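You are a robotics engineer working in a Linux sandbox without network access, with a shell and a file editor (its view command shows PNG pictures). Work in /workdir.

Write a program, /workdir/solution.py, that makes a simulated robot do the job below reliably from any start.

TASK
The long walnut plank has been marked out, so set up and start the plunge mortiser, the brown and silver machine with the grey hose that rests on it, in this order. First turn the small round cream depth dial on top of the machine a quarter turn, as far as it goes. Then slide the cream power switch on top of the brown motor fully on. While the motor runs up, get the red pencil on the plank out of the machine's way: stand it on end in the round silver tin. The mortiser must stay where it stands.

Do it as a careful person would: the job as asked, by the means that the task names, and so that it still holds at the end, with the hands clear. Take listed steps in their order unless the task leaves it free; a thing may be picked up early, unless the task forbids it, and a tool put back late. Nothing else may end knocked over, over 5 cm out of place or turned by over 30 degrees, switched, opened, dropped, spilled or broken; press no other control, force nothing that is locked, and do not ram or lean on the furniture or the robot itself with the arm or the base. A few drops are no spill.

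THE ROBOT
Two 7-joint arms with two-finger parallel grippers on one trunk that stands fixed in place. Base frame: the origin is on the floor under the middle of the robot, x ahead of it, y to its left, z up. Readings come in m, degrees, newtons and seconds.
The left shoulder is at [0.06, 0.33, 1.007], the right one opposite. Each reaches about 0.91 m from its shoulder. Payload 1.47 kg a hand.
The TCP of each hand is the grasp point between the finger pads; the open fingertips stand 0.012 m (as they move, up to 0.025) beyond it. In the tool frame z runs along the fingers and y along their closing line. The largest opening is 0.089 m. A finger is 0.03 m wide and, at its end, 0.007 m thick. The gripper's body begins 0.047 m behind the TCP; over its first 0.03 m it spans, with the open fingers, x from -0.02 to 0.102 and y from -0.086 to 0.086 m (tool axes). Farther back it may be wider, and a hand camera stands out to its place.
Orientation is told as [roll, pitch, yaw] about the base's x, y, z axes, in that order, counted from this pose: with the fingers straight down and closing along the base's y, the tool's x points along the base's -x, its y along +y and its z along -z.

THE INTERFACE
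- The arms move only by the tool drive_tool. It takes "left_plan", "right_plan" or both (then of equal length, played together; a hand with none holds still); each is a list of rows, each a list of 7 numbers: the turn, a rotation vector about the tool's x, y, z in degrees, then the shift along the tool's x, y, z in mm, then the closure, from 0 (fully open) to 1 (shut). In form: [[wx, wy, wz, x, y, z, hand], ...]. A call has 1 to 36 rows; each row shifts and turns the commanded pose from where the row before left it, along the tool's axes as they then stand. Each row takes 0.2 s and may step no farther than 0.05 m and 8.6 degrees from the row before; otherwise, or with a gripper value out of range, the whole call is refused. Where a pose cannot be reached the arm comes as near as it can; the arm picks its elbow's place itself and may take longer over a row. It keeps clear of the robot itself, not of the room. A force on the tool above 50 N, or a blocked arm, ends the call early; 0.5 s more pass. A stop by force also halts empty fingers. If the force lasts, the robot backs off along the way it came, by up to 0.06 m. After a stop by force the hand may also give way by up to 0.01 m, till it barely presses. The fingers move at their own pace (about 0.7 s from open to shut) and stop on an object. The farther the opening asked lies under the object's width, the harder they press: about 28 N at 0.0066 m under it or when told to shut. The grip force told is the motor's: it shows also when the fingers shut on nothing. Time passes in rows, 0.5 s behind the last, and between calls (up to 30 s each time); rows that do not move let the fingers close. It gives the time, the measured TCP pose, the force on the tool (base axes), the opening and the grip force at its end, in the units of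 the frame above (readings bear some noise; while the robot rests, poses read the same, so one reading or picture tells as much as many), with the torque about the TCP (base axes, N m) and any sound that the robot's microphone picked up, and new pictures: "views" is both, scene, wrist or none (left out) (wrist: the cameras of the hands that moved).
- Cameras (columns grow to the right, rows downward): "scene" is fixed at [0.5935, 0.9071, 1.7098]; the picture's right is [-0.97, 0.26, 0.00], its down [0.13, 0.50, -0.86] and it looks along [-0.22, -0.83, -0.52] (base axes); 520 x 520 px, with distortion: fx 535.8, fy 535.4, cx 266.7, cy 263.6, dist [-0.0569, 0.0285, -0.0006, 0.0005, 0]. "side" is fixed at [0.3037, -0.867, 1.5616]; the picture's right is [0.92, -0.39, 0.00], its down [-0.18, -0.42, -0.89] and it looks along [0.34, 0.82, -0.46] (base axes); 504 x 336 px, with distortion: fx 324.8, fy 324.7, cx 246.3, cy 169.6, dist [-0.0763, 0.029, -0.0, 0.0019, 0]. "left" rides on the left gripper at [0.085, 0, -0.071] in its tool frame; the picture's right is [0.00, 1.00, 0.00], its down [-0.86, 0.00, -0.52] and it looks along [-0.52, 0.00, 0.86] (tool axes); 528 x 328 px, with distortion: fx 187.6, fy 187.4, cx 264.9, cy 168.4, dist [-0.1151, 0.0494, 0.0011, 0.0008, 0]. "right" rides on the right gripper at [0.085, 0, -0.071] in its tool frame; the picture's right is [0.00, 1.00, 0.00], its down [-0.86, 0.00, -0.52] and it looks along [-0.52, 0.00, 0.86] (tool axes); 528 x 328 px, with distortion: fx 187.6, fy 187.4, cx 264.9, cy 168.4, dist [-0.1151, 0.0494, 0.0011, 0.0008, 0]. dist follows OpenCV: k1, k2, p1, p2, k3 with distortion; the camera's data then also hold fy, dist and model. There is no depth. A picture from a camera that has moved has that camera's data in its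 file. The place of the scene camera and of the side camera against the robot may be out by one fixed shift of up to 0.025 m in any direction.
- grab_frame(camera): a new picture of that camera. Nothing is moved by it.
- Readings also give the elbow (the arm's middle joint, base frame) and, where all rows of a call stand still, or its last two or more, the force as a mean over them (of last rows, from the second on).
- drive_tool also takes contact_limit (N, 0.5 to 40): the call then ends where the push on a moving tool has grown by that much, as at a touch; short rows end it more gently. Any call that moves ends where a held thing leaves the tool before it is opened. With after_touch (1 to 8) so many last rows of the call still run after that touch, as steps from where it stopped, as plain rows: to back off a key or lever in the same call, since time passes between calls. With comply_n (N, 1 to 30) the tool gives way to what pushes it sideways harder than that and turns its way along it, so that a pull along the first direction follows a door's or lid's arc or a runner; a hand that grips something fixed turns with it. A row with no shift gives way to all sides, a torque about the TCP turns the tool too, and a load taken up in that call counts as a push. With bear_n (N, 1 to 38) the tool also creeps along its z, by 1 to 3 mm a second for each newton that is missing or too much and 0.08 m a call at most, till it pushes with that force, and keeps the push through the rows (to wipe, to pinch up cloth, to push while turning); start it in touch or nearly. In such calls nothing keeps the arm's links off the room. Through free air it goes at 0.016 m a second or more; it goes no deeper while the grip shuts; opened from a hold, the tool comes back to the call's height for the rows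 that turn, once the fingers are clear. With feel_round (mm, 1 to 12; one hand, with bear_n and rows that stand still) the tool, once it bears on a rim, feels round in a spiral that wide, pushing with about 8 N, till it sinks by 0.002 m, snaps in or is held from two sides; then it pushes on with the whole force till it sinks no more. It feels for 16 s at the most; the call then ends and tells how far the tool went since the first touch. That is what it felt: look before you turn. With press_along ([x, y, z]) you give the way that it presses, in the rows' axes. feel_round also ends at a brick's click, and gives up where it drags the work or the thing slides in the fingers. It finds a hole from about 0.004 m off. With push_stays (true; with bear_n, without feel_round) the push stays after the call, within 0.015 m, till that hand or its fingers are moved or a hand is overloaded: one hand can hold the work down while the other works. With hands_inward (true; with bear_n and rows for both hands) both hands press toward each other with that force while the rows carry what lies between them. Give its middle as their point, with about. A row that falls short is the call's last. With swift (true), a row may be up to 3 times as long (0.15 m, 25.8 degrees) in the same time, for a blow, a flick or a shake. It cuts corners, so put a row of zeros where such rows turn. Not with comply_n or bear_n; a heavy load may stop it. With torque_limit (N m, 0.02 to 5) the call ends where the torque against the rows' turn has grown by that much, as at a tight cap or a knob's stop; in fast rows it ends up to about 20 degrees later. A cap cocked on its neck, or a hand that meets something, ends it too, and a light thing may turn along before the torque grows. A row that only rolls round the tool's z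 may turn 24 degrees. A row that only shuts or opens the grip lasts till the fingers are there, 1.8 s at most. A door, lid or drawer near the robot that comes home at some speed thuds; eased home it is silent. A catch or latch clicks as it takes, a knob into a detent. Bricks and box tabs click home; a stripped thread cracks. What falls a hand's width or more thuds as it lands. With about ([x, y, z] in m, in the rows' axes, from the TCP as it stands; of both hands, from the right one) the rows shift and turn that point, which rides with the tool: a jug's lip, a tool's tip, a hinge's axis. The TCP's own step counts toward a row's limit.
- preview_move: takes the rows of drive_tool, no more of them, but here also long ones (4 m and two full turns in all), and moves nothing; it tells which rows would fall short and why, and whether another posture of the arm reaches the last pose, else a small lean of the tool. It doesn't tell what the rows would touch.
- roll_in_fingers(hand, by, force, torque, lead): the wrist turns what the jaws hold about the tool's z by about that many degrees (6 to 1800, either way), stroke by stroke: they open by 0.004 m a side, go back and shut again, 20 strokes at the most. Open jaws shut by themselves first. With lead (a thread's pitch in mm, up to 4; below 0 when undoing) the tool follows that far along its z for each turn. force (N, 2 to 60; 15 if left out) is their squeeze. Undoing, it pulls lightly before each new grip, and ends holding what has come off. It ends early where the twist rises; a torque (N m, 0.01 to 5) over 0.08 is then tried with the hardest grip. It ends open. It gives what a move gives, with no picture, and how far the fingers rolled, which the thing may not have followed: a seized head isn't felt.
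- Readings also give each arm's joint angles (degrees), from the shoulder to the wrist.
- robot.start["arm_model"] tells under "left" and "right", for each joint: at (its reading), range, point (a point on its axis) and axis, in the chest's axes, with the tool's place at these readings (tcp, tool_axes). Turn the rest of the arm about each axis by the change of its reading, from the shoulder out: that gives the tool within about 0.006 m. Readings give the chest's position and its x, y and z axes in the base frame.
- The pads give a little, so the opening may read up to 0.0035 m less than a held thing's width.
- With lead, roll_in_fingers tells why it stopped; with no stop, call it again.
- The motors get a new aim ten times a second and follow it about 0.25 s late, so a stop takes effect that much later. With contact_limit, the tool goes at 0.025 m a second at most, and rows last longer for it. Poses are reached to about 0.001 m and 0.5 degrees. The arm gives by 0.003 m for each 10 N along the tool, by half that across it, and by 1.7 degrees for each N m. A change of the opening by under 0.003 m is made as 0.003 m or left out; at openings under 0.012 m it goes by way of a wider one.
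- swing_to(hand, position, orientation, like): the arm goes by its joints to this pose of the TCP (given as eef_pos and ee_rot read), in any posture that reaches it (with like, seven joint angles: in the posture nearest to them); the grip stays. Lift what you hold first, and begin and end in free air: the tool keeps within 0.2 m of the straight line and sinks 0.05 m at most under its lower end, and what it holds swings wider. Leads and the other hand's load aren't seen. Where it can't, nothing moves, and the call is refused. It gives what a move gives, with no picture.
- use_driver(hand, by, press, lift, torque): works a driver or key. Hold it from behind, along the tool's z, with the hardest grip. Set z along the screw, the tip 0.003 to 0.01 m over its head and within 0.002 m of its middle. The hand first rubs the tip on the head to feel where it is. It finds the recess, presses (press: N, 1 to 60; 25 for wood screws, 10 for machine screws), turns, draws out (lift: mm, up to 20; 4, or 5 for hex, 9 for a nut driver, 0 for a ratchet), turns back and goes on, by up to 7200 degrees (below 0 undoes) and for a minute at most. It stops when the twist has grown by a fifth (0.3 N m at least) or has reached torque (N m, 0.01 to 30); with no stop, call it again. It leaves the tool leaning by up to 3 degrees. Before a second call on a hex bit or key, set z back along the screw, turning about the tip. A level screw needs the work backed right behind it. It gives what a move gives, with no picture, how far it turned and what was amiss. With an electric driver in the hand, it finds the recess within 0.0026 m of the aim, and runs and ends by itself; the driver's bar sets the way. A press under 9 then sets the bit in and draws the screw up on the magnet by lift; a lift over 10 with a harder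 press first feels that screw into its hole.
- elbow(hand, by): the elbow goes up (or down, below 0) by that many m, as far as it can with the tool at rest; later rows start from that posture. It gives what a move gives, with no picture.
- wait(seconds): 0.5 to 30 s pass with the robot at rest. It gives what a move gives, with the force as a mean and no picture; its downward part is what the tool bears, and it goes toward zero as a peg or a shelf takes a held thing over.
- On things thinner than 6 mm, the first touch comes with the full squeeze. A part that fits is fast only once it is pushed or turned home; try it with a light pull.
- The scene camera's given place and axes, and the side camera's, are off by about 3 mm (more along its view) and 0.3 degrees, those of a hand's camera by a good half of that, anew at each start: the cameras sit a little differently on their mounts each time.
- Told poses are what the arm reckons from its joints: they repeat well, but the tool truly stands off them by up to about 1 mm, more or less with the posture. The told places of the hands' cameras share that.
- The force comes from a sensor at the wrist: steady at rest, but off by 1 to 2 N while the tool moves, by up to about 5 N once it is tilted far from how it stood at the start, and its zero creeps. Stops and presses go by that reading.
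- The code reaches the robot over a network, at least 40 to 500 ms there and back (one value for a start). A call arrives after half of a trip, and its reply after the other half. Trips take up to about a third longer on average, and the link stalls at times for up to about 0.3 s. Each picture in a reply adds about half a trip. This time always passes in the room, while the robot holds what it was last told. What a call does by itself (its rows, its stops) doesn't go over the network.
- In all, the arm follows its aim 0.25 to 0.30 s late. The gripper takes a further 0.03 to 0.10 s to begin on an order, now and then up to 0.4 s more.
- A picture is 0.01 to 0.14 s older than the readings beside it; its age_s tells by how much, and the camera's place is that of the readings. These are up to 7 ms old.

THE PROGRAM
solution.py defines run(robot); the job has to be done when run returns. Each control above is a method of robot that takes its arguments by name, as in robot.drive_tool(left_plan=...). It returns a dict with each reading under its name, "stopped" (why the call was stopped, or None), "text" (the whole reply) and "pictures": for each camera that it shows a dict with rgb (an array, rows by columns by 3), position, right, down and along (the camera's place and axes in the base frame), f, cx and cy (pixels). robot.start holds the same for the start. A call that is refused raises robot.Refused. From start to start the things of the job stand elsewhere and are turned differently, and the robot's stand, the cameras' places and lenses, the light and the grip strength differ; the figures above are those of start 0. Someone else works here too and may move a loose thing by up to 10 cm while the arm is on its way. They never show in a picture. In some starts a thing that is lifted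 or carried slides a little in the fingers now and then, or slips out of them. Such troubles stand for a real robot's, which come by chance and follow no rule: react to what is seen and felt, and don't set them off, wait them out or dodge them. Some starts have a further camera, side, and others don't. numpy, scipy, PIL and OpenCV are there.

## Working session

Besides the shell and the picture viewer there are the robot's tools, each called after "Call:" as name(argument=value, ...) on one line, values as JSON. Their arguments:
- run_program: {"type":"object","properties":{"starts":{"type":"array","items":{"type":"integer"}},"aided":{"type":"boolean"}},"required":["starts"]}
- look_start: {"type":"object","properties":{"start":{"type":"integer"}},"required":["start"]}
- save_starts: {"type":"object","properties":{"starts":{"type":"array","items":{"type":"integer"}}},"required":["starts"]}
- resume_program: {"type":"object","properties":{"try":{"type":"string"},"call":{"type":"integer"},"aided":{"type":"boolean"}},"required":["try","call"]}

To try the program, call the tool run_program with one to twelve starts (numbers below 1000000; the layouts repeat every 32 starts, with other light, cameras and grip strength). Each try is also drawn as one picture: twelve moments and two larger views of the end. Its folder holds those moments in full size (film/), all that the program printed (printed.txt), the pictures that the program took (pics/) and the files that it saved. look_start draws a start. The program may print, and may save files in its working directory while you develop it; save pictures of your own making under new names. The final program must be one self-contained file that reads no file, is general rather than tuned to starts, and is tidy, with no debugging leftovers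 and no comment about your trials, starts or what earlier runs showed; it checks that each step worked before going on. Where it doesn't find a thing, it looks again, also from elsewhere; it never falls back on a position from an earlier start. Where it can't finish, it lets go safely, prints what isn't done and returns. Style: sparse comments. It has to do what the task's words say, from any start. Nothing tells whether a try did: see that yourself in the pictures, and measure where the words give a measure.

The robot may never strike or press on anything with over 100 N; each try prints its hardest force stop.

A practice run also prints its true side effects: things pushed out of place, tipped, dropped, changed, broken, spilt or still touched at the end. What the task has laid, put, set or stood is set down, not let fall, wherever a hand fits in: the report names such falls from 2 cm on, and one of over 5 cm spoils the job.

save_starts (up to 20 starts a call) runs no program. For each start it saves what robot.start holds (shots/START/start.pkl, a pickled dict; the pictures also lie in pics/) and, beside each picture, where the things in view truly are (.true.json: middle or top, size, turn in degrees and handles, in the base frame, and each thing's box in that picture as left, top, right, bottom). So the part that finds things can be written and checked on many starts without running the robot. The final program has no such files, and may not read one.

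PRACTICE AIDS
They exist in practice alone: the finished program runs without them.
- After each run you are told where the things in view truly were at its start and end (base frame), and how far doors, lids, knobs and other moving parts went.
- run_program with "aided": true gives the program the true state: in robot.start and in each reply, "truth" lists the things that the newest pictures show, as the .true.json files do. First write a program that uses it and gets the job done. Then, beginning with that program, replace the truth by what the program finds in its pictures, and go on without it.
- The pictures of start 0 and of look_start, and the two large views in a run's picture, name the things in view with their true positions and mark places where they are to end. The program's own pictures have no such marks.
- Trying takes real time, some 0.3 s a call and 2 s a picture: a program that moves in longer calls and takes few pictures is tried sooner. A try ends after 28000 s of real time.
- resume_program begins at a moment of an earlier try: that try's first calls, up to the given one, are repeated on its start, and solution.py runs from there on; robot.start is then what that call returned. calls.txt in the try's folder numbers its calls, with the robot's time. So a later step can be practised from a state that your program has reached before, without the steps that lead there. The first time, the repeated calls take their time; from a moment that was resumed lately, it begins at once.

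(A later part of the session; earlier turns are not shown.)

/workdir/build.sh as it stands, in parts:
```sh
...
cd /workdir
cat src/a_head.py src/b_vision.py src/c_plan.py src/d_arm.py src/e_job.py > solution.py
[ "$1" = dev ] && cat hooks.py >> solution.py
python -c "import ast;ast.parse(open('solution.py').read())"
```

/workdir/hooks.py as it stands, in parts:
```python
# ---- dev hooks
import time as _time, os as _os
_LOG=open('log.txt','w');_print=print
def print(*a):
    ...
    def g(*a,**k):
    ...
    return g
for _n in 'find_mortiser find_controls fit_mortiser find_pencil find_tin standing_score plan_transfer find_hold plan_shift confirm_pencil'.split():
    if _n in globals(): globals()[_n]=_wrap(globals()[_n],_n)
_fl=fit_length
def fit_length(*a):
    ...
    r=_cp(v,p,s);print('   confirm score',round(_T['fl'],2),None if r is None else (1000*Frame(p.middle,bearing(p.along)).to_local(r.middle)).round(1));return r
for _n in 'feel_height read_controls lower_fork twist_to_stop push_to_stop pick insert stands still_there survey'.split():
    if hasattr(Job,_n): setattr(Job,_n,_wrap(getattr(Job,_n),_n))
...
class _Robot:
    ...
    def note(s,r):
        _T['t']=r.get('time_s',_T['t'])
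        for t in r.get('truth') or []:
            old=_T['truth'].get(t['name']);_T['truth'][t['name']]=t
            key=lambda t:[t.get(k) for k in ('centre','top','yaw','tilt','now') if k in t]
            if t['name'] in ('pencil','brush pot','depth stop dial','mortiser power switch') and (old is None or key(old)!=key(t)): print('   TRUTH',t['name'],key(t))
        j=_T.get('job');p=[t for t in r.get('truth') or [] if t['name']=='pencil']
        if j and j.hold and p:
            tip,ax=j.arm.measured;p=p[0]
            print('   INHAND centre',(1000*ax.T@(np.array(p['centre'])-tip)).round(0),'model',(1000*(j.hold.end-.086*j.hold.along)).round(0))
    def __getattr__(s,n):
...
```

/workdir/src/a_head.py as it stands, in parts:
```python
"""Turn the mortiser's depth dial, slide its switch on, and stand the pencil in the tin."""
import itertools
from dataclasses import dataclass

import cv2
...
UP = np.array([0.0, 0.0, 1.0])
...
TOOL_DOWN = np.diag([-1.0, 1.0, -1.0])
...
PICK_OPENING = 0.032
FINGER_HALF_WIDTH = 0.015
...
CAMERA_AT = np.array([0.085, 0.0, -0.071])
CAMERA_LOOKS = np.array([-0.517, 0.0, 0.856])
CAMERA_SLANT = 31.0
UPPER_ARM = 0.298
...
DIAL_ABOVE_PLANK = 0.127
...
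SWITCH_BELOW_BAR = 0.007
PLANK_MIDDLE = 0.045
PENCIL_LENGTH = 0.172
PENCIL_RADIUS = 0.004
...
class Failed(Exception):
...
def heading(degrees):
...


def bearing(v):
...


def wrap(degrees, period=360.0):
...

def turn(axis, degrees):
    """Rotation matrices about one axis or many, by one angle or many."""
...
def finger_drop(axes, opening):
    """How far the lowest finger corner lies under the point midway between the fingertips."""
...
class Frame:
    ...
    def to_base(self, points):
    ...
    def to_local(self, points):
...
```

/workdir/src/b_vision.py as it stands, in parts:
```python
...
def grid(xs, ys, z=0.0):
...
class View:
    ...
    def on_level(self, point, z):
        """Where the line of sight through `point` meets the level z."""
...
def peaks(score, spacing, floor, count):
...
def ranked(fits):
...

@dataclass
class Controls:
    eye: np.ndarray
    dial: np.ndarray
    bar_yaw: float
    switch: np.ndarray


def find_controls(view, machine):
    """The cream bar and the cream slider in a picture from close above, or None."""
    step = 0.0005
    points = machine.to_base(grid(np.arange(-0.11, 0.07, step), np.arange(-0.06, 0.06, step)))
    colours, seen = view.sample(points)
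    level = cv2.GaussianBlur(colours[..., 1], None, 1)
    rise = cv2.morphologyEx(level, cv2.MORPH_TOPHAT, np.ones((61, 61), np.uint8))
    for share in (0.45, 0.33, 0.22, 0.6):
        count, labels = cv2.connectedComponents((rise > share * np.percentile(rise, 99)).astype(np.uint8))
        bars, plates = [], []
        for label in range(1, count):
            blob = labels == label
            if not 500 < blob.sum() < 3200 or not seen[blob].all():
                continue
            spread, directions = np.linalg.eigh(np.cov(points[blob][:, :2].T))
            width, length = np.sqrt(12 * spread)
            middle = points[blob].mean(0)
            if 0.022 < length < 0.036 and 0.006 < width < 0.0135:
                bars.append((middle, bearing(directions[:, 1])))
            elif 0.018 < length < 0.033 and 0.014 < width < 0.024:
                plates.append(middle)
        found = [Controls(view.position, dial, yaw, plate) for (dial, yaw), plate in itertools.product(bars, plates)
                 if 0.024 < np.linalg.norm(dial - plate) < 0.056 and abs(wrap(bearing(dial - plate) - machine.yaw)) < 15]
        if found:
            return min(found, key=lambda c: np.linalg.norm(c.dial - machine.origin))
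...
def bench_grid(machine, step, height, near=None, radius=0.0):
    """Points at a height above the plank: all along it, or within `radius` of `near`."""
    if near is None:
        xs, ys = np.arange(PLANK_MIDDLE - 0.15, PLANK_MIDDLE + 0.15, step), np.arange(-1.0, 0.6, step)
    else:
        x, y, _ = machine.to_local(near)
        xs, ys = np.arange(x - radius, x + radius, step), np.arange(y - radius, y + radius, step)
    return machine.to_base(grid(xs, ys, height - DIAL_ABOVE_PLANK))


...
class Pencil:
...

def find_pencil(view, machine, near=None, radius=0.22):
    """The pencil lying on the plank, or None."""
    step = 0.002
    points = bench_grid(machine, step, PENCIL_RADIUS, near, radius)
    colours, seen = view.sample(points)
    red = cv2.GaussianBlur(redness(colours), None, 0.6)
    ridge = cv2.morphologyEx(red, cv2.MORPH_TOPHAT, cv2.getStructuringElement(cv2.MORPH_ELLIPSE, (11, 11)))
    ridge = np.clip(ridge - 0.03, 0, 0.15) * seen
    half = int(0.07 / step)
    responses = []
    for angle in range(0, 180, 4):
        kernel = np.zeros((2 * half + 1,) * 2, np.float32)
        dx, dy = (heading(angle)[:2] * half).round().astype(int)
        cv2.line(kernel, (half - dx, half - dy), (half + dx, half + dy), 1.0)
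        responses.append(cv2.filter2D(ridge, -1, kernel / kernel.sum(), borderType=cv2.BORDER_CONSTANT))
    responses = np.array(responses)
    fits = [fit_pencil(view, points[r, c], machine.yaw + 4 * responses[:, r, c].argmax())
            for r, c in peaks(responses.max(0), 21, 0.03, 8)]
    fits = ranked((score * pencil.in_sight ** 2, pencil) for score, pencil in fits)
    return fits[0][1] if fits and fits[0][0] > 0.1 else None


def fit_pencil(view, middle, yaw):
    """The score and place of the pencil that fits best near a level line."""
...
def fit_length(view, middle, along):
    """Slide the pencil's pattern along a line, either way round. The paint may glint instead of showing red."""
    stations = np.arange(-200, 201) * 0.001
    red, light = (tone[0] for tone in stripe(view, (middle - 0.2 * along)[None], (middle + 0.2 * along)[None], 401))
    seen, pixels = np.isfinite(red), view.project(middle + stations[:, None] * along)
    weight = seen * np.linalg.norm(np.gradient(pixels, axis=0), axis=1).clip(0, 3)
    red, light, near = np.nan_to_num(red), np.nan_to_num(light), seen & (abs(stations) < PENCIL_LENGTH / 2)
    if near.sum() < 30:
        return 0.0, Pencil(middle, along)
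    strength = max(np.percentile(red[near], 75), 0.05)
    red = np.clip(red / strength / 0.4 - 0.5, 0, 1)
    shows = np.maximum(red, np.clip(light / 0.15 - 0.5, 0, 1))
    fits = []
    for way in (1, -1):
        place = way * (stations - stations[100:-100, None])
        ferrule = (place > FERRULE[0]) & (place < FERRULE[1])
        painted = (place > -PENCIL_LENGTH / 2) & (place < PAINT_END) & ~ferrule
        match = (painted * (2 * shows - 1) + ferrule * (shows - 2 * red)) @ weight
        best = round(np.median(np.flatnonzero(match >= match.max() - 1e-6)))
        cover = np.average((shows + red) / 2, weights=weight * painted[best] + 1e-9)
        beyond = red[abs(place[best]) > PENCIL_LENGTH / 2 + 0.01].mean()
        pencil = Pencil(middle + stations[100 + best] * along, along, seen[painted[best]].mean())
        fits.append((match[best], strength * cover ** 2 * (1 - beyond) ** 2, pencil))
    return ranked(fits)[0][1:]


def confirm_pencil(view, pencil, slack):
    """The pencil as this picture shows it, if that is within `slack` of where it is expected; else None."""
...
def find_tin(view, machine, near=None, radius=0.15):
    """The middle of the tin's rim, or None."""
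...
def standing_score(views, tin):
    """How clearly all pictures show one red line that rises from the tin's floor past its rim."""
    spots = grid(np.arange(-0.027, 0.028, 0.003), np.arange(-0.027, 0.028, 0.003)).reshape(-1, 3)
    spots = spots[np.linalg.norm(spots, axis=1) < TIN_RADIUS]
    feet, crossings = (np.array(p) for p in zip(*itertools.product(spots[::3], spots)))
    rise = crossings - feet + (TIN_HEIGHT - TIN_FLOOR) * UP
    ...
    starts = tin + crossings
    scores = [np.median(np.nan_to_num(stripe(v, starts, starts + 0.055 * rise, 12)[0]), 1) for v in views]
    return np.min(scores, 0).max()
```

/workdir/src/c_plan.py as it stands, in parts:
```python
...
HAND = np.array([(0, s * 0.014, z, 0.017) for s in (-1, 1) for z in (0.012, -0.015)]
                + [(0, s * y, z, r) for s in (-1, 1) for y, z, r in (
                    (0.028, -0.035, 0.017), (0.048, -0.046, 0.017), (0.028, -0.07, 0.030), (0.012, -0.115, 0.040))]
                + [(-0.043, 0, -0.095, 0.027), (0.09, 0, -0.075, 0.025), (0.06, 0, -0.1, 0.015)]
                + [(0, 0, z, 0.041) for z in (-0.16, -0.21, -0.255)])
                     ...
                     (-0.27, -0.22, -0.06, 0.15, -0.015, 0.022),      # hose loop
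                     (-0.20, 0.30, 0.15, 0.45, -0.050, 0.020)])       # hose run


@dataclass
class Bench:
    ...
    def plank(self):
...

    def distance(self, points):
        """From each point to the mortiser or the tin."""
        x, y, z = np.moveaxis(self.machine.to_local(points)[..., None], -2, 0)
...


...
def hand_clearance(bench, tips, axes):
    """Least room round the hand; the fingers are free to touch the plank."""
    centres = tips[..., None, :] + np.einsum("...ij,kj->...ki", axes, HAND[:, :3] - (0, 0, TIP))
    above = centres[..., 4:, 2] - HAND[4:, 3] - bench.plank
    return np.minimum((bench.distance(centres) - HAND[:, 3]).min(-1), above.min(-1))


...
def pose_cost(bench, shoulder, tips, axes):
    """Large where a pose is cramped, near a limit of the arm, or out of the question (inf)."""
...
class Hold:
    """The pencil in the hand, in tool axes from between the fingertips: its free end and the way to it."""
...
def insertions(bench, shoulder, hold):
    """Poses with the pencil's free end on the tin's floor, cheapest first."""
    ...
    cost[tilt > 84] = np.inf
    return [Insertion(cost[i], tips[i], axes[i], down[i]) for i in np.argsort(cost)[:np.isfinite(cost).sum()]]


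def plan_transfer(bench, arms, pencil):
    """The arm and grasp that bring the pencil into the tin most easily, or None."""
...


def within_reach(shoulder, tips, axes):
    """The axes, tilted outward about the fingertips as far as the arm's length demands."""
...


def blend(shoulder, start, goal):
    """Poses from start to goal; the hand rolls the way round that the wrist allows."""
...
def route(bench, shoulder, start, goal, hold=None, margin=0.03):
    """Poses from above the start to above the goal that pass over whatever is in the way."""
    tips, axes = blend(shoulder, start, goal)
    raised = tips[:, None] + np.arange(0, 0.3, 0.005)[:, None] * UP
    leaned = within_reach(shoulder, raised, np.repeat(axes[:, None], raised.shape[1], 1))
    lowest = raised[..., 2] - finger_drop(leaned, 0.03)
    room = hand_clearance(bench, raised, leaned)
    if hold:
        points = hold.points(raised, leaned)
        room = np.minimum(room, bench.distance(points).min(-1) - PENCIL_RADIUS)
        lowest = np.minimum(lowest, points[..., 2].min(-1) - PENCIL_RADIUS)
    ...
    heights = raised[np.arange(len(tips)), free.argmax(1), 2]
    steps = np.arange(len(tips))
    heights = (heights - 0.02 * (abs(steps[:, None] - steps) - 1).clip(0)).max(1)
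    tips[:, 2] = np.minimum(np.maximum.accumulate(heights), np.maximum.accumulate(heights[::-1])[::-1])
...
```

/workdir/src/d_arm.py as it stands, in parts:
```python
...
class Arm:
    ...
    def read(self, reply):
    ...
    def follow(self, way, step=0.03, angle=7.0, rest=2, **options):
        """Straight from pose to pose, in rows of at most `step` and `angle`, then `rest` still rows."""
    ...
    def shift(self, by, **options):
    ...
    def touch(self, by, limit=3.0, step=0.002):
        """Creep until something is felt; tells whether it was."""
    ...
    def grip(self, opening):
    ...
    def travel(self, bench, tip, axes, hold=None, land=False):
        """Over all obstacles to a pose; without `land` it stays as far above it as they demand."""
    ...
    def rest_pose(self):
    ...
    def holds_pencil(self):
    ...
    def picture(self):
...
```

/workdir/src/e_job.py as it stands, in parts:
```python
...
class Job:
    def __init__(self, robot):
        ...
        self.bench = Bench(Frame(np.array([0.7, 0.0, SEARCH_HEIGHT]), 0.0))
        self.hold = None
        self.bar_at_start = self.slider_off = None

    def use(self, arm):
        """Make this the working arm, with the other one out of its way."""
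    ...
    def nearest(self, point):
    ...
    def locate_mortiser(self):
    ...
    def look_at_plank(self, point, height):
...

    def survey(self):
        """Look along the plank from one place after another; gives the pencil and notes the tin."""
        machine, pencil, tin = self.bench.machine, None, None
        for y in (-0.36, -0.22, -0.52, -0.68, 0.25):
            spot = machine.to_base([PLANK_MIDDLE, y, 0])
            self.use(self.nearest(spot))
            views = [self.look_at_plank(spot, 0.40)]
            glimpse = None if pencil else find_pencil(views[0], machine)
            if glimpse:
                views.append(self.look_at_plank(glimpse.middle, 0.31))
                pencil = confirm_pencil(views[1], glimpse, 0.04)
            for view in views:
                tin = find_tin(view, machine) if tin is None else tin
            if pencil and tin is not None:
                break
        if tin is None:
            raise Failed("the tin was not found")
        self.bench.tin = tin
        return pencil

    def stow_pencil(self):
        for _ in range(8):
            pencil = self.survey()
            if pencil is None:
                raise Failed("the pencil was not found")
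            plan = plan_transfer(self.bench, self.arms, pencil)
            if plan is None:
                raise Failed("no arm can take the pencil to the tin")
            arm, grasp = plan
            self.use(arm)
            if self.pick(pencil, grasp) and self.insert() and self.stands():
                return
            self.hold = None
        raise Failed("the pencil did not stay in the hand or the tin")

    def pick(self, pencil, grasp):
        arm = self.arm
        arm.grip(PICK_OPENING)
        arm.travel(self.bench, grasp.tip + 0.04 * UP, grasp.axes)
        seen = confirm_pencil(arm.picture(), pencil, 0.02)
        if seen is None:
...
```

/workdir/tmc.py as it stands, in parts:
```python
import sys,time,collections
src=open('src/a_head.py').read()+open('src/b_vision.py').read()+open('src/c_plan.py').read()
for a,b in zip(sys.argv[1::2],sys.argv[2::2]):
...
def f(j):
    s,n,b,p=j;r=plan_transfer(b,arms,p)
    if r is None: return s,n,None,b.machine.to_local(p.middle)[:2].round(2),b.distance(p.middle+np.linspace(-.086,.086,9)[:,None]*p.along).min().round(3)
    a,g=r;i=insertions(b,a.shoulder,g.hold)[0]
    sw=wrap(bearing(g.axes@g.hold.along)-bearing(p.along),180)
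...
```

View /workdir/v/m.png

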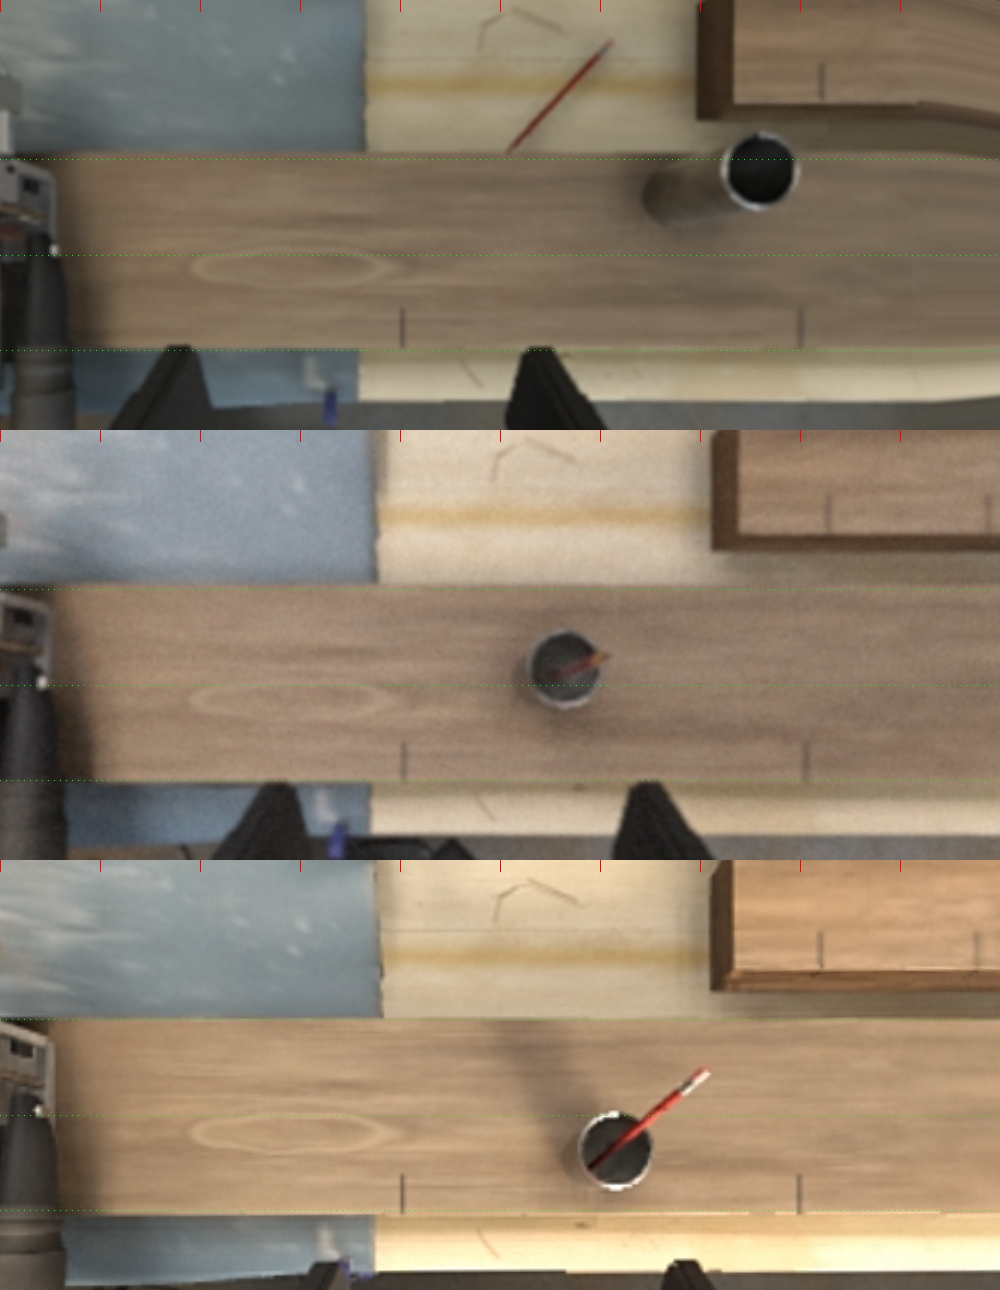

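```bash
cd /workdir && python - <<'EOF'
def sub(path,pairs):
    s=open(path).read()
    for a,b in pairs:
        assert s.count(a)==1,(path,a,s.count(a))
        s=s.replace(a,b)
    open(path,'w').write(s)
def between(path,a,b,new):
    s=open(path).read();i=s.index(a);j=s.index(b,i) if b else len(s)
    open(path,'w').write(s[:i]+new+s[j:])

sub('src/a_head.py',[("PLANK_MIDDLE = 0.045\n","PLANK_MIDDLE = 0.046\nPLANK_HALF_WIDTH = 0.098\nPLANK_THICKNESS = 0.049\n"),
  ("CAMERA_LOOKS = np.array([-0.517, 0.0, 0.856])\n",""),
  ("import itertools\n","import itertools\nfrom collections import Counter\n")])

sub('src/b_vision.py',[("np.arange(PLANK_MIDDLE - 0.15, PLANK_MIDDLE + 0.15, step)","np.arange(PLANK_MIDDLE - 0.2, PLANK_MIDDLE + 0.3, step)"),
 ('''def find_pencil(view, machine, near=None, radius=0.22):
    """The pencil lying on the plank, or None."""
    step = 0.002
    points = bench_grid(machine, step, PENCIL_RADIUS, near, radius)
''','''def past_edge(machine, points):
    """How far points lie outside the plank's nearer edge."""
    return abs(machine.to_local(points)[..., 0] - PLANK_MIDDLE) - PLANK_HALF_WIDTH


def find_pencil(view, machine):
    """The pencil lying on the plank or on the bench beside it, or None."""
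    step = 0.002
    points = bench_grid(machine, step, PENCIL_RADIUS)
'''),
 ('''    fits = [fit_pencil(view, points[r, c], machine.yaw + 4 * responses[:, r, c].argmax())
            for r, c in peaks(responses.max(0), 21, 0.03, 8)]
    fits = ranked((score * pencil.in_sight ** 2, pencil) for score, pencil in fits)
''','''    fits = []
    for r, c in peaks(responses.max(0), 21, 0.03, 8):
        score, pencil = fit_pencil(view, points[r, c], machine.yaw + 4 * responses[:, r, c].argmax())
        if past_edge(machine, pencil.middle) > 0:
            lower = view.on_level(pencil.middle, pencil.middle[2] - PLANK_THICKNESS)
            score, pencil = fit_pencil(view, lower, bearing(pencil.along))
        fits.append((score * pencil.in_sight ** 2, pencil))
    fits = ranked(fits)
'''),
 ('"""How clearly all pictures show one red line','"""How clearly two of the pictures show one red line'),
 ("    return np.min(scores, 0).max()","    return np.sort(scores, 0)[-2].max()")])

sub('src/c_plan.py',[('''    def distance(self, points):
        """From''','''    def headroom(self, points):
        """From each point to the plank or to the bench under it."""
        above = points[..., 2] - self.plank
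        return np.minimum(np.hypot(past_edge(self.machine, points).clip(0), above.clip(0)), above + PLANK_THICKNESS)

    def distance(self, points):
        """From'''),
 ('''    """Least room round the hand; the fingers are free to touch the plank."""''','''    """Least room round the hand; the fingers are free to touch what lies under them."""'''),
 ('''    above = centres[..., 4:, 2] - HAND[4:, 3] - bench.plank
    return np.minimum((bench.distance(centres) - HAND[:, 3]).min(-1), above.min(-1))
''','''    over_plank = (centres[..., 4:, 2] - HAND[4:, 3]).min(-1) - bench.plank
    room = bench.headroom(centres) - HAND[:, 3]
    beside = np.minimum(room[..., 4:].min(-1), past_edge(bench.machine, tips))
    above = np.where(tips[..., 2] > bench.plank - 0.01, over_plank, beside)
    return np.minimum((bench.distance(centres) - HAND[:, 3]).min(-1), above)
''')])
between('src/c_plan.py','@dataclass\nclass Grasp:','@dataclass\nclass Insertion','''@dataclass
class Grasp:
    cost: float
    tip: np.ndarray
    axes: np.ndarray
    hold: Hold
    kind: tuple


def grasps(bench, shoulder, pencil):
    """Ways to take the pencil, cheapest first; the fingers lean toward its free end."""
    options = np.array(list(itertools.product((1, -1), (0.052, 0.040, 0), (0, 8, 15, 22, 29, 35, 42, 50, 58),
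                                              (0, 4, -4, 8, -8), (0, 12, -12, 24, -24), (0, 180))), float)
    way, offset, tilt, side, swivel, camera = options.T
    yaw = bearing(pencil.along) + 90 * (1 - way) + swivel
    free = heading(yaw)
    axes = turn(free, side) @ turn(heading(yaw - 90), tilt) @ turn(UP, yaw + camera + 180) @ TOOL_DOWN
    place = pencil.middle - (way * offset)[:, None] * pencil.along
    tips = place + np.outer(abs(axes[:, 2, 0]) * FINGER_HALF_WIDTH - PENCIL_RADIUS, UP)
    cost = np.maximum(pose_cost(bench, shoulder, tips, axes), pose_cost(bench, shoulder, tips + 0.02 * UP, axes))
    cost += (side / 4) ** 2 + (swivel / 10) ** 2 + ((tilt - 15) / 20) ** 2 + (offset == 0.040) + 6 * (camera == 0)
    # Closing at an angle swings the pencil round; it needs room for that and must stay off the plank's edge.
    middles = place + offset[:, None] * free
    swept = middles[:, None] + np.linspace(-0.09, 0.09, 10)[:, None] * free[:, None]
    cramped = (bench.distance(swept).min(1) < 0.012) | (abs(past_edge(bench.machine, middles)) < 0.01)
    cost[(swivel != 0) & cramped] = np.inf
    for i in cheapest(cost):
        hold = Hold(axes[i].T @ (middles[i] + PENCIL_LENGTH / 2 * free[i] - tips[i]), axes[i].T @ free[i])
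        yield Grasp(cost[i], tips[i], axes[i], hold, (offset[i], tilt[i], camera[i]))


''')
sub('src/c_plan.py',[("for i in np.argsort(cost)[:np.isfinite(cost).sum()]]","for i in cheapest(cost)]"),
  ("@dataclass\nclass Hold:","def cheapest(cost):\n    return np.argsort(cost)[:np.isfinite(cost).sum()]\n\n\n@dataclass\nclass Hold:")])
between('src/c_plan.py','def plan_transfer','def within_reach','''def beside_tin(bench, shoulder, way_in, hold, origin):
    """Fingertip places that hold the pencil upright just over the plank with the tin in the camera's sight."""
    aside = 0.075 * heading(np.arange(0, 360, 22.5))
    tips = way_in.tip + aside + 0.018 * UP
    middles = hold.points(tips, way_in.axes)[:, 4]
    forward = heading(bearing(way_in.axes[:, 2]))
    cost = pose_cost(bench, shoulder, tips, np.broadcast_to(way_in.axes, (len(tips), 3, 3)))
    cost += ((past_edge(bench.machine, middles) + PLANK_HALF_WIDTH) / 0.04) ** 2
    cost += (aside @ forward / 0.02).clip(0) ** 2 + np.linalg.norm(middles - origin, axis=1) / 0.03
    return tips[cheapest(cost)]


@dataclass
class Plan:
    """Who takes the pencil and how; if not `direct`, it is only put down again in a better place."""
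    cost: float
    arm: object
    grasp: Grasp
    direct: bool


def plan_transfer(bench, arms, pencil, failures):
    """The easiest way to bring the pencil into the tin, or None."""
    best = None
    for arm in arms:
        known = {}
        for grasp in grasps(bench, arm.shoulder, pencil):
            if best and grasp.cost > best.cost:
                break
            if grasp.kind not in known:
                known[grasp.kind] = min([i.cost for i in insertions(bench, arm.shoulder, grasp.hold)] + [DETOUR_COST])
            cost = grasp.cost + known[grasp.kind] + 2 * failures[arm.side, grasp.kind]
            if best is None or cost < best.cost:
                best = Plan(cost, arm, grasp, known[grasp.kind] < DETOUR_COST)
    return best


def resting_pose(bench, arms, shoulder, grasp):
    """A pose that lays the held pencil on the plank where it is easy to take again, or None."""
    spots = grid(PLANK_MIDDLE + np.array([-0.03, 0, 0.03]), np.arange(-0.66, -0.15, 0.03), PENCIL_RADIUS - DIAL_ABOVE_PLANK)
    middles, swing = (np.array(v) for v in zip(*itertools.product(
        bench.machine.to_base(spots.reshape(-1, 3)), (0, 25, -25, 50, -50))))
    axes, hold = turn(UP, swing) @ grasp.axes, grasp.hold
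    tips = middles - axes @ (hold.end - PENCIL_LENGTH / 2 * hold.along)
    room = bench.distance(hold.points(tips, axes)).min(1)
    cost = np.maximum(pose_cost(bench, shoulder, tips, axes), pose_cost(bench, shoulder, tips + 0.03 * UP, axes))
    cost += ((0.08 - room) / 0.02).clip(0) ** 2 + (swing / 40) ** 2 + np.linalg.norm(tips - grasp.tip, axis=1) / 0.1
    cost[room < 0.035] = np.inf

    def total(i):
        plan = plan_transfer(bench, arms, Pencil(middles[i], axes[i] @ hold.along), Counter())
        return cost[i] + (plan.cost if plan else 2 * DETOUR_COST)

    return min(((total(i), tips[i], axes[i]) for i in cheapest(cost)[:12]), key=lambda c: c[0], default=(None,))[1:]


''')
sub('src/c_plan.py',[('''    tips, axes = blend(shoulder, start, goal)
    raised''','''    tips, axes = blend(shoulder, start, goal)
    steps = np.arange(len(tips))
    if hold:
        # A carried pencil stays over the middle of the plank.
        astray = bench.machine.to_local(hold.points(tips, axes)[:, 4])[:, 0] - PLANK_MIDDLE
        leeway = 0.012 * (np.minimum(steps, steps[::-1]) - 1).clip(0)
        tips -= np.outer(astray.clip(-leeway, leeway), heading(bench.machine.yaw))
    raised'''),
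 ("    steps = np.arange(len(tips))\n    heights = (heights","    heights = (heights"),
 ("# hose run\n","# hose run\nDETOUR_COST = 20.0\n")])

between('src/e_job.py','    def survey(self)',None,'''    def survey(self):
        """Look along the plank from one place after another; gives the pencil and notes the tin."""
        machine, pencil, tin = self.bench.machine, None, None
        for y in (-0.36, -0.22, -0.52, -0.68, 0.25):
            spot = machine.to_base([PLANK_MIDDLE, y, 0])
            self.use(self.nearest(spot))
            views = [self.look_at_plank(spot, 0.40)]
            glimpse = None if pencil else find_pencil(views[0], machine)
            if glimpse:
                views.append(self.look_at_plank(glimpse.middle, 0.31))
                pencil = confirm_pencil(views[1], glimpse, 0.04)
            for view in views:
                tin = find_tin(view, machine) if tin is None else tin
            if pencil and tin is not None:
                self.bench.tin = tin
                return pencil
        raise Failed(f"the {'tin' if pencil else 'pencil'} was not found")

    def stow_pencil(self):
        failures = Counter()
        for _ in range(10):
            pencil = self.survey()
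            plan = plan_transfer(self.bench, self.arms, pencil, failures)
            if plan is None:
                raise Failed("the pencil lies out of reach")
            failures[plan.arm.side, plan.grasp.kind] += 1
            self.use(plan.arm)
            try:
                carried = self.pick(pencil, plan.grasp) and plan.direct
                if carried:
                    self.insert()
            except Failed:
                carried = False
            self.put_down()
            if carried and self.stands():
                return
        raise Failed("the pencil did not stay in the hand or the tin")

    def pick(self, pencil, grasp):
        """Take the pencil; tells whether it is in the hand."""
        arm = self.arm
        arm.grip(PICK_OPENING)
        arm.travel(self.bench, grasp.tip + 0.04 * UP, grasp.axes)
        seen = confirm_pencil(arm.picture(), pencil, 0.02)
        if seen is None:
            return False
        across = np.cross(UP, seen.along)
        tip = grasp.tip + across * (across @ (seen.middle - grasp.tip))
        arm.follow([(tip + 0.03 * UP, grasp.axes), (tip + 0.014 * UP, grasp.axes)], step=0.005, contact_limit=6.0)
        if arm.tip[2] < tip[2] + 0.016:
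            arm.touch(-0.022 * UP, 2.5)
        sunk = tip[2] - arm.measured[0][2]
        if sunk < -0.006 or confirm_pencil(arm.picture(), seen, 0.03) is None:
            arm.shift(0.02 * UP)
            return False
        self.pinch()
        if arm.holds_pencil():
            self.held = replace(grasp, hold=Hold(grasp.hold.end + sunk * grasp.axes[2], grasp.hold.along))
            arm.shift(0.015 * UP, step=0.005)
        return arm.holds_pencil()

    def pinch(self):
        """Shut the fingers by stages, so that a slanted pair can follow the wood down as it closes."""
        arm = self.arm
        base = arm.tip - (finger_drop(arm.axes, arm.opening) + 0.0006) * UP
        for opening in (0.024, 0.018, 0.013, 0.0):
            arm.opening = opening
            arm.follow([(base + finger_drop(arm.axes, max(opening - 0.005, 0.008)) * UP, arm.axes)], rest=1)
        arm.follow([], rest=2)

    def insert(self):
        """Carry the pencil low to the tin, make sure of the tin, and set the pencil on its floor."""
        arm, bench, hold = self.arm, self.bench, self.held.hold
        for attempt in range(3):
            ways_in = insertions(bench, arm.shoulder, hold)
            stops = beside_tin(bench, arm.shoulder, ways_in[0], hold, arm.tip) if ways_in else []
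            if len(stops) <= attempt:
                return
            arm.travel(bench, stops[attempt], ways_in[0].axes, hold)
            if not arm.holds_pencil():
                return
            tin = find_tin(arm.picture(), bench.machine, bench.tin)
            if tin is None and attempt < 2:
                continue
            moved = 0 * UP if tin is None else tin - bench.tin
            bench.tin = bench.tin + moved
            if np.linalg.norm(moved) < 0.02 and self.lower_into_tin(replace(ways_in[0], tip=ways_in[0].tip + moved)):
                return

    def lower_into_tin(self, way_in):
        """Tells whether the pencil is out of the hand."""
        arm, above = self.arm, way_in.tip - 0.11 * way_in.down
        arm.travel(self.bench, above, way_in.axes, self.held.hold, land=True)
        if arm.holds_pencil() and not arm.touch(0.09 * way_in.down, 3.0, 0.005):
            arm.touch(0.04 * way_in.down, 2.5)
        if arm.holds_pencil() and (way_in.tip - arm.tip) @ way_in.down > 0.04:
            arm.follow([(above, way_in.axes)], step=0.01)
            return False
        arm.grip(0.024)
        self.held = None
        back = arm.tip - 0.08 * arm.axes[:, 2]
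        arm.follow([(back, arm.axes), (back + 0.04 * UP, arm.axes)], step=0.01)
        return True

    def put_down(self):
        """Lay the pencil on the plank if it is still in the hand."""
        arm, held, self.held = self.arm, self.held, None
        if held and arm.holds_pencil():
            pose = resting_pose(self.bench, self.arms, arm.shoulder, held) or (held.tip, held.axes)
            arm.travel(self.bench, pose[0] + 0.015 * UP, pose[1], held.hold, land=True)
            arm.touch(-0.025 * UP, 2.5)
        if arm.opening == 0:
            arm.grip(0.02)
            arm.shift(0.02 * UP, step=0.01)

    def stands(self):
        views = []
        for aside in ((0, 0.13), (0, -0.13), (-0.1, 0), (0.06, 0.06)):
            spot = self.bench.tin + turn(UP, self.bench.machine.yaw)[:, :2] @ aside
            views.append(self.look_at_plank(spot, 0.40))
            if len(views) > 1 and standing_score(views, self.bench.tin) > 0.1:
                return True
        return False

    def finish(self):
        """Empty hands, clear of everything."""
        if self.arm:
            self.put_down()
            self.arm.travel(self.bench, *self.arm.rest_pose())


def run(robot):
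    job = Job(robot)
    steps = [("turning the depth dial", job.turn_dial),
             ("sliding the power switch on", job.slide_switch),
             ("standing the pencil in the tin", job.stow_pencil)]
    try:
        job.locate_mortiser()
        while steps:
            steps[0][1]()
            steps.pop(0)
    except (Failed, robot.Refused) as error:
        print(f"Not done: {', '.join(name for name, _ in steps)} ({error}).")
    try:
        job.finish()
    except (Failed, robot.Refused) as error:
        print(f"Not done: drawing the hands back ({error}).")
''')
sub('src/e_job.py',[("        self.hold = None\n","        self.held = None\n")])
sub('src/a_head.py',[("import dataclass","import dataclass, replace")])
k=open('hooks.py').read()
k=k.replace("j.hold.end-.086*j.hold.along","j.held.hold.end-.086*j.held.hold.along").replace("j.hold and","j.held and")
k=k.replace("plan_transfer find_hold","find_hold").replace("still_there survey","survey lower_into_tin")
k=k.replace("_fl=fit_length","_pt=plan_transfer\ndef plan_transfer(b,a,p,f):\n    r=_pt(b,a,p,f)\n    if sys._getframe(1).f_code.co_name!='total': print('plan_transfer',None if r is None else (round(r.cost,1),r.arm.side,[float(x) for x in r.grasp.kind],'side',round(np.degrees(np.arcsin(r.grasp.axes[2,1]))),'swivel',round(wrap(bearing(r.grasp.axes@r.grasp.hold.along)-bearing(p.along),180)),r.direct))\n    return r\n_fl=fit_length").replace("import time as _time,","import sys, time as _time,")
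open('hooks.py','w').write(k)
t=open('tmc.py').read()
t=t.replace("plan_transfer(b,arms,p)","plan_transfer(b,arms,p,Counter())").replace("a,g=r;i=insertions(b,a.shoulder,g.hold)[0]","a,g=r.arm,r.grasp;i=insertions(b,a.shoulder,g.hold)[0] if r.direct else N(cost=99)\n    if not r.direct: print(s,n,'detour',b.machine.to_local(p.middle)[:2].round(2),round(g.cost,1),g.kind[:],[b.machine.to_local(q)[:2].round(2) for q in resting_pose(b,arms,a.shoulder,g)[:1]])\n    elif not len(beside_tin(b,a.shoulder,i,g.hold,g.tip))>2: print(s,n,'few stops')").replace("Pool(4)","Pool(2)")
open('tmc.py','w').write(t)
EOF
./build.sh dev; time python tmc.py | sed 's/np.float64//g'
```

```text
23 6 detour [ 0.06 -0.13] 10.0 ((0.0), (29.0), (180.0)) [array([ 0.02, -0.18])]
n 279 none 4 cost>10 4 side 59 swivel Counter({0: 184, 12: 83, 24: 8})
4 0 ((11.4), (0.3), 'r', [0.052, 29.0, 180.0], -8, -24) [ 0.09 -0.21] 0
12 0 ((5.4), (0.4), 'l', [0.052, 35.0, 180.0], 0, -12) [ 0.02 -0.38] 0
18 4 None [ 0.1  -0.11] 0.029
23 0 ((4.4), (2.3), 'r', [0.04, 8.0, 180.0], 4, 0) [ 0.02 -0.15] 0
27 0 ((5.6), (0.3), 'r', [0.052, 35.0, 180.0], 0, -12) [ 0.09 -0.2 ] 0
28 3 None [ 0.1 -0.1] 0.019
28 4 None [-0.02 -0.11] 0.015
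28 8 None [ 0.05 -0.12] 0.032
30 0 ((4.7), (0.7), 'r', [0.052, 22.0, 180.0], 4, 12) [ 0.05 -0.16] 0
real	0m15.045s
user	0m27.501s
sys	0m1.616s
```

Call:
run_program(starts=[36,49,54,44,62,61], aided=true)

```text
start 36: the program ran to its end; ended at 172 s after 78 calls; force stops 0; side effects: none; picture: runs/017_start36/film.png
truly, at the start (base frame, m): depth stop dial middle [0.68, 0.185, 1.067], turned to 0.0 degrees (shut 0.0, open 90.0); mortiser power switch middle [0.634, 0.185, 1.065], slid to 0.0 (shut 0.0, open 0.014); pencil middle [0.769, -0.022, 0.953], turned -75.0 degrees; brush pot top [0.784, -0.419, 0.953], turned -178.0 degrees; steel machine stand middle [-0.302, 1.579, 0.925], turned 0.0 degrees; mortiser grip middle [0.589, 0.185, 1.012], slid to -0.0 (shut 0.0, open 0.044)
truly, at the end (base frame, m): depth stop dial middle [0.68, 0.185, 1.067], turned to 90.0 degrees (shut 0.0, open 90.0); mortiser power switch middle [0.648, 0.185, 1.065], slid to 0.014 (shut 0.0, open 0.014); pencil middle [0.8, -0.412, 1.03], turned 30.0 degrees; brush pot top [0.784, -0.419, 0.953], turned -178.0 degrees; steel machine stand middle [-0.302, 1.579, 0.925], turned 0.0 degrees; mortiser grip middle [0.589, 0.185, 1.012], slid to -0.0 (shut 0.0, open 0.044); mortiser cord middle [0.552, 0.416, 0.902]; dust hose middle [0.799, 0.462, 1.496]
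truly, parts that move: depth stop dial turns from 0 (shut) to 90 (open) degrees: 0 at the start, 0 to 90 on the way, 90 at the end; mortiser power switch slides from 0 (shut) to 14 (open) mm: 0 at the start, 0 to 14 on the way, 14 at the end; mortiser grip slides from 0 (shut) to 44 (open) mm: -0 at the start, -0 to -0 on the way, -0 at the end; fence lock lever turns from 0 (shut) to 70 (open) degrees: 0 at the start, 0 to 0 on the way, 0 at the end; mortiser fence turns from 0 (shut) to 45 (open) degrees: -0 at the start, -0 to -0 on the way, -0 at the end; small clamp jaw slides from -30 (shut) to 90 (open) mm: -0 at the start, -0 to -0 on the way, -0 at the end
END t 172.3 calls 78

start 49: the program ran to its end; ended at 238 s after 97 calls; force stops 0; side effects: none; picture: runs/017_start49/film.png
truly, at the start (base frame, m): depth stop dial middle [0.753, 0.004, 1.067], turned to 0.0 degrees (shut 0.0, open 90.0); mortiser power switch middle [0.721, 0.036, 1.065], slid to 0.0 (shut 0.0, open 0.014); pencil middle [0.649, -0.219, 0.953], turned 177.0 degrees; brush pot top [0.34, -0.499, 0.953], turned -164.0 degrees; steel machine stand middle [1.044, 1.684, 0.925], turned -45.0 degrees
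truly, at the end (base frame, m): depth stop dial middle [0.753, 0.004, 1.067], turned to 90.0 degrees (shut 0.0, open 90.0); mortiser power switch middle [0.73, 0.026, 1.065], slid to 0.014 (shut 0.0, open 0.014); pencil middle [0.348, -0.482, 1.03], turned 73.0 degrees; brush pot top [0.34, -0.499, 0.953], turned -164.0 degrees; steel machine stand middle [1.044, 1.684, 0.925], turned -45.0 degrees; brush tin middle [0.34, -0.499, 0.994], turned -164.0 degrees
truly, parts that move: depth stop dial turns from 0 (shut) to 90 (open) degrees: 0 at the start, 0 to 90 on the way, 90 at the end; mortiser power switch slides from 0 (shut) to 14 (open) mm: 0 at the start, 0 to 14 on the way, 14 at the end; mortiser grip slides from 0 (shut) to 44 (open) mm: -0 at the start, -0 to -0 on the way, -0 at the end; fence lock lever turns from 0 (shut) to 70 (open) degrees: 0 at the start, 0 to 0 on the way, 0 at the end; mortiser fence turns from 0 (shut) to 45 (open) degrees: -0 at the start, -0 to -0 on the way, -0 at the end; small clamp jaw slides from -30 (shut) to 90 (open) mm: -0 at the start, -0 to -0 on the way, -0 at the end
END t 237.8 calls 97

start 54: the program ran to its end; ended at 213 s after 95 calls; force stops 0; side effects: none; picture: runs/017_start54/film.png
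truly, at the start (base frame, m): depth stop dial middle [0.576, -0.314, 1.067], turned to 0.0 degrees (shut 0.0, open 90.0); mortiser power switch middle [0.544, -0.282, 1.065], slid to 0.0 (shut 0.0, open 0.014); pencil middle [0.418, -0.512, 0.953], turned -61.0 degrees; brush pot top [0.298, -0.64, 0.953], turned 158.0 degrees; steel machine stand middle [0.867, 1.366, 0.925], turned -45.0 degrees; mortiser grip middle [0.512, -0.25, 1.012], slid to -0.0 (shut 0.0, open 0.044); fence lock lever middle [0.568, -0.399, 1.024], turned to 0.0 degrees (shut 0.0, open 70.0); plunge mortiser middle [0.56, -0.325, 1.02], turned -45.0 degrees
truly, at the end (base frame, m): depth stop dial middle [0.576, -0.314, 1.067], turned to 90.0 degrees (shut 0.0, open 90.0); mortiser power switch middle [0.554, -0.292, 1.065], slid to 0.014 (shut 0.0, open 0.014); pencil middle [0.315, -0.639, 1.029], turned -172.0 degrees; brush pot top [0.298, -0.64, 0.953], turned 158.0 degrees; steel machine stand middle [0.867, 1.366, 0.925], turned -45.0 degrees; fence lock lever middle [0.568, -0.399, 1.024], turned to 0.0 degrees (shut 0.0, open 70.0); mortiser grip middle [0.512, -0.25, 1.012], slid to -0.0 (shut 0.0, open 0.044); plunge mortiser middle [0.56, -0.325, 1.02], turned -45.0 degrees; brush tin middle [0.298, -0.64, 0.994], turned 158.0 degrees; mortiser fence middle [0.708, -0.45, 1.021], turned to -0.0 degrees (shut 0.0, open 45.0)
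truly, parts that move: depth stop dial turns from 0 (shut) to 90 (open) degrees: 0 at the start, 0 to 90 on the way, 90 at the end; mortiser power switch slides from 0 (shut) to 14 (open) mm: 0 at the start, 0 to 14 on the way, 14 at the end; mortiser grip slides from 0 (shut) to 44 (open) mm: -0 at the start, -0 to -0 on the way, -0 at the end; fence lock lever turns from 0 (shut) to 70 (open) degrees: 0 at the start, 0 to 0 on the way, 0 at the end; mortiser fence turns from 0 (shut) to 45 (open) degrees: -0 at the start, -0 to -0 on the way, -0 at the end; small clamp trigger turns from 0 (shut) to 13 (open) degrees: -0 at the start, -0 to -0 on the way, -0 at the end; small clamp jaw slides from -30 (shut) to 90 (open) mm: -0 at the start, -0 to -0 on the way, -0 at the end; box lid turns from 0 (shut) to 150 (open) degrees: -0 at the start, -0 to -0 on the way, -0 at the end
END t 212.5 calls 95

start 44: the program ran to its end; ended at 169 s after 83 calls; force stops 0; side effects: none; picture: runs/017_start44/film.png
truly, at the start (base frame, m): depth stop dial middle [0.63, 0.135, 1.067], turned to 0.0 degrees (shut 0.0, open 90.0); mortiser power switch middle [0.584, 0.135, 1.065], slid to 0.0 (shut 0.0, open 0.014); pencil middle [0.652, -0.245, 0.953], turned 7.0 degrees; brush pot top [0.73, -0.14, 0.953], turned -27.0 degrees; steel machine stand middle [-0.352, 1.529, 0.925], turned 0.0 degrees; mortiser grip middle [0.539, 0.135, 1.012], slid to -0.0 (shut 0.0, open 0.044)
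truly, at the end (base frame, m): depth stop dial middle [0.63, 0.135, 1.067], turned to 90.0 degrees (shut 0.0, open 90.0); mortiser power switch middle [0.598, 0.135, 1.065], slid to 0.014 (shut 0.0, open 0.014); pencil middle [0.745, -0.149, 1.03], turned -38.0 degrees; brush pot top [0.73, -0.14, 0.953], turned -28.0 degrees; steel machine stand middle [-0.352, 1.529, 0.925], turned 0.0 degrees; dust hose middle [0.749, 0.412, 1.496]; mortiser cord middle [0.502, 0.366, 0.902]; mortiser grip middle [0.539, 0.135, 1.012], slid to -0.0 (shut 0.0, open 0.044)
truly, parts that move: depth stop dial turns from 0 (shut) to 90 (open) degrees: 0 at the start, 0 to 90 on the way, 90 at the end; mortiser power switch slides from 0 (shut) to 14 (open) mm: 0 at the start, 0 to 14 on the way, 14 at the end; mortiser grip slides from 0 (shut) to 44 (open) mm: -0 at the start, -0 to -0 on the way, -0 at the end; fence lock lever turns from 0 (shut) to 70 (open) degrees: 0 at the start, 0 to 0 on the way, 0 at the end; mortiser fence turns from 0 (shut) to 45 (open) degrees: -0 at the start, -0 to -0 on the way, -0 at the end; small clamp jaw slides from -30 (shut) to 90 (open) mm: -0 at the start, -0 to -0 on the way, -0 at the end
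END t 168.8 calls 83

start 62: the program ran to its end; ended at 182 s after 83 calls; force stops 0; side effects: none; picture: runs/017_start62/film.png
truly, at the start (base frame, m): depth stop dial middle [0.68, 0.185, 1.067], turned to 0.0 degrees (shut 0.0, open 90.0); mortiser power switch middle [0.634, 0.185, 1.065], slid to 0.0 (shut 0.0, open 0.014); pencil middle [0.734, 0.024, 0.953], turned -20.0 degrees; brush pot top [0.733, -0.067, 0.953], turned -178.0 degrees; steel machine stand middle [-0.302, 1.579, 0.925], turned 0.0 degrees
truly, at the end (base frame, m): depth stop dial middle [0.68, 0.185, 1.067], turned to 90.0 degrees (shut 0.0, open 90.0); mortiser power switch middle [0.648, 0.185, 1.065], slid to 0.014 (shut 0.0, open 0.014); pencil middle [0.744, -0.054, 1.03], turned -139.0 degrees; brush pot top [0.733, -0.067, 0.953], turned -178.0 degrees; steel machine stand middle [-0.302, 1.579, 0.925], turned 0.0 degrees; mortiser grip middle [0.589, 0.185, 1.012], slid to -0.0 (shut 0.0, open 0.044); mortiser cord middle [0.552, 0.416, 0.902]; dust hose middle [0.799, 0.462, 1.496]
truly, parts that move: depth stop dial turns from 0 (shut) to 90 (open) degrees: 0 at the start, 0 to 90 on the way, 90 at the end; mortiser power switch slides from 0 (shut) to 14 (open) mm: 0 at the start, 0 to 14 on the way, 14 at the end; mortiser grip slides from 0 (shut) to 44 (open) mm: -0 at the start, -0 to -0 on the way, -0 at the end; fence lock lever turns from 0 (shut) to 70 (open) degrees: 0 at the start, 0 to 0 on the way, 0 at the end; mortiser fence turns from 0 (shut) to 45 (open) degrees: -0 at the start, -0 to -0 on the way, -0 at the end; small clamp jaw slides from -30 (shut) to 90 (open) mm: -0 at the start, -0 to -0 on the way, -0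 at the end; small clamp trigger turns from 0 (shut) to 13 (open) degrees: -0 at the start, -0 to -0 on the way, -0 at the end
END t 182.1 calls 83

start 61: the program ran to its end; ended at 352 s after 158 calls; force stops 0; side effects: none; picture: runs/017_start61/film.png
truly, at the start (base frame, m): depth stop dial middle [0.612, -0.279, 1.067], turned to 0.0 degrees (shut 0.0, open 90.0); mortiser power switch middle [0.579, -0.247, 1.065], slid to 0.0 (shut 0.0, open 0.014); pencil middle [0.335, -0.583, 0.953], turned 143.0 degrees; brush pot top [0.442, -0.541, 0.953], turned -162.0 degrees; steel machine stand middle [0.902, 1.401, 0.925], turned -45.0 degrees; brush tin middle [0.442, -0.541, 0.994], turned -162.0 degrees; mortiser grip middle [0.548, -0.215, 1.012], slid to -0.0 (shut 0.0, open 0.044); fence lock lever middle [0.604, -0.364, 1.024], turned to 0.0 degrees (shut 0.0, open 70.0); small bar clamp middle [0.296, -0.43, 0.816], turned -45.0 degrees; plunge mortiser middle [0.595, -0.289, 1.02], turned -45.0 degrees
truly, at the end (base frame, m): depth stop dial middle [0.612, -0.279, 1.067], turned to 90.0 degrees (shut 0.0, open 90.0); mortiser power switch middle [0.589, -0.256, 1.065], slid to 0.014 (shut 0.0, open 0.014); pencil middle [0.458, -0.533, 1.029], turned -153.0 degrees; brush pot top [0.442, -0.541, 0.953], turned -162.0 degrees; steel machine stand middle [0.902, 1.401, 0.925], turned -45.0 degrees; brush tin middle [0.442, -0.541, 0.994], turned -162.0 degrees; fence lock lever middle [0.604, -0.364, 1.024], turned to 0.0 degrees (shut 0.0, open 70.0); mortiser grip middle [0.548, -0.215, 1.012], slid to -0.0 (shut 0.0, open 0.044); plunge mortiser middle [0.595, -0.289, 1.02], turned -45.0 degrees; mortiser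 fence middle [0.744, -0.414, 1.021], turned to -0.0 degrees (shut 0.0, open 45.0)
truly, parts that move: depth stop dial turns from 0 (shut) to 90 (open) degrees: 0 at the start, 0 to 90 on the way, 90 at the end; mortiser power switch slides from 0 (shut) to 14 (open) mm: 0 at the start, 0 to 14 on the way, 14 at the end; mortiser grip slides from 0 (shut) to 44 (open) mm: -0 at the start, -0 to -0 on the way, -0 at the end; fence lock lever turns from 0 (shut) to 70 (open) degrees: 0 at the start, 0 to 0 on the way, 0 at the end; mortiser fence turns from 0 (shut) to 45 (open) degrees: -0 at the start, -0 to -0 on the way, -0 at the end; small clamp trigger turns from 0 (shut) to 13 (open) degrees: -0 at the start, -0 to -0 on the way, -0 at the end; small clamp jaw slides from -30 (shut) to 90 (open) mm: -0 at the start, -0 to -0 on the way, -0 at the end; small clamp release slides from 0 (shut) to 4 (open) mm: -0 at the start, -0 to -0 on the way, -0 at the end
END t 352.2 calls 158
```

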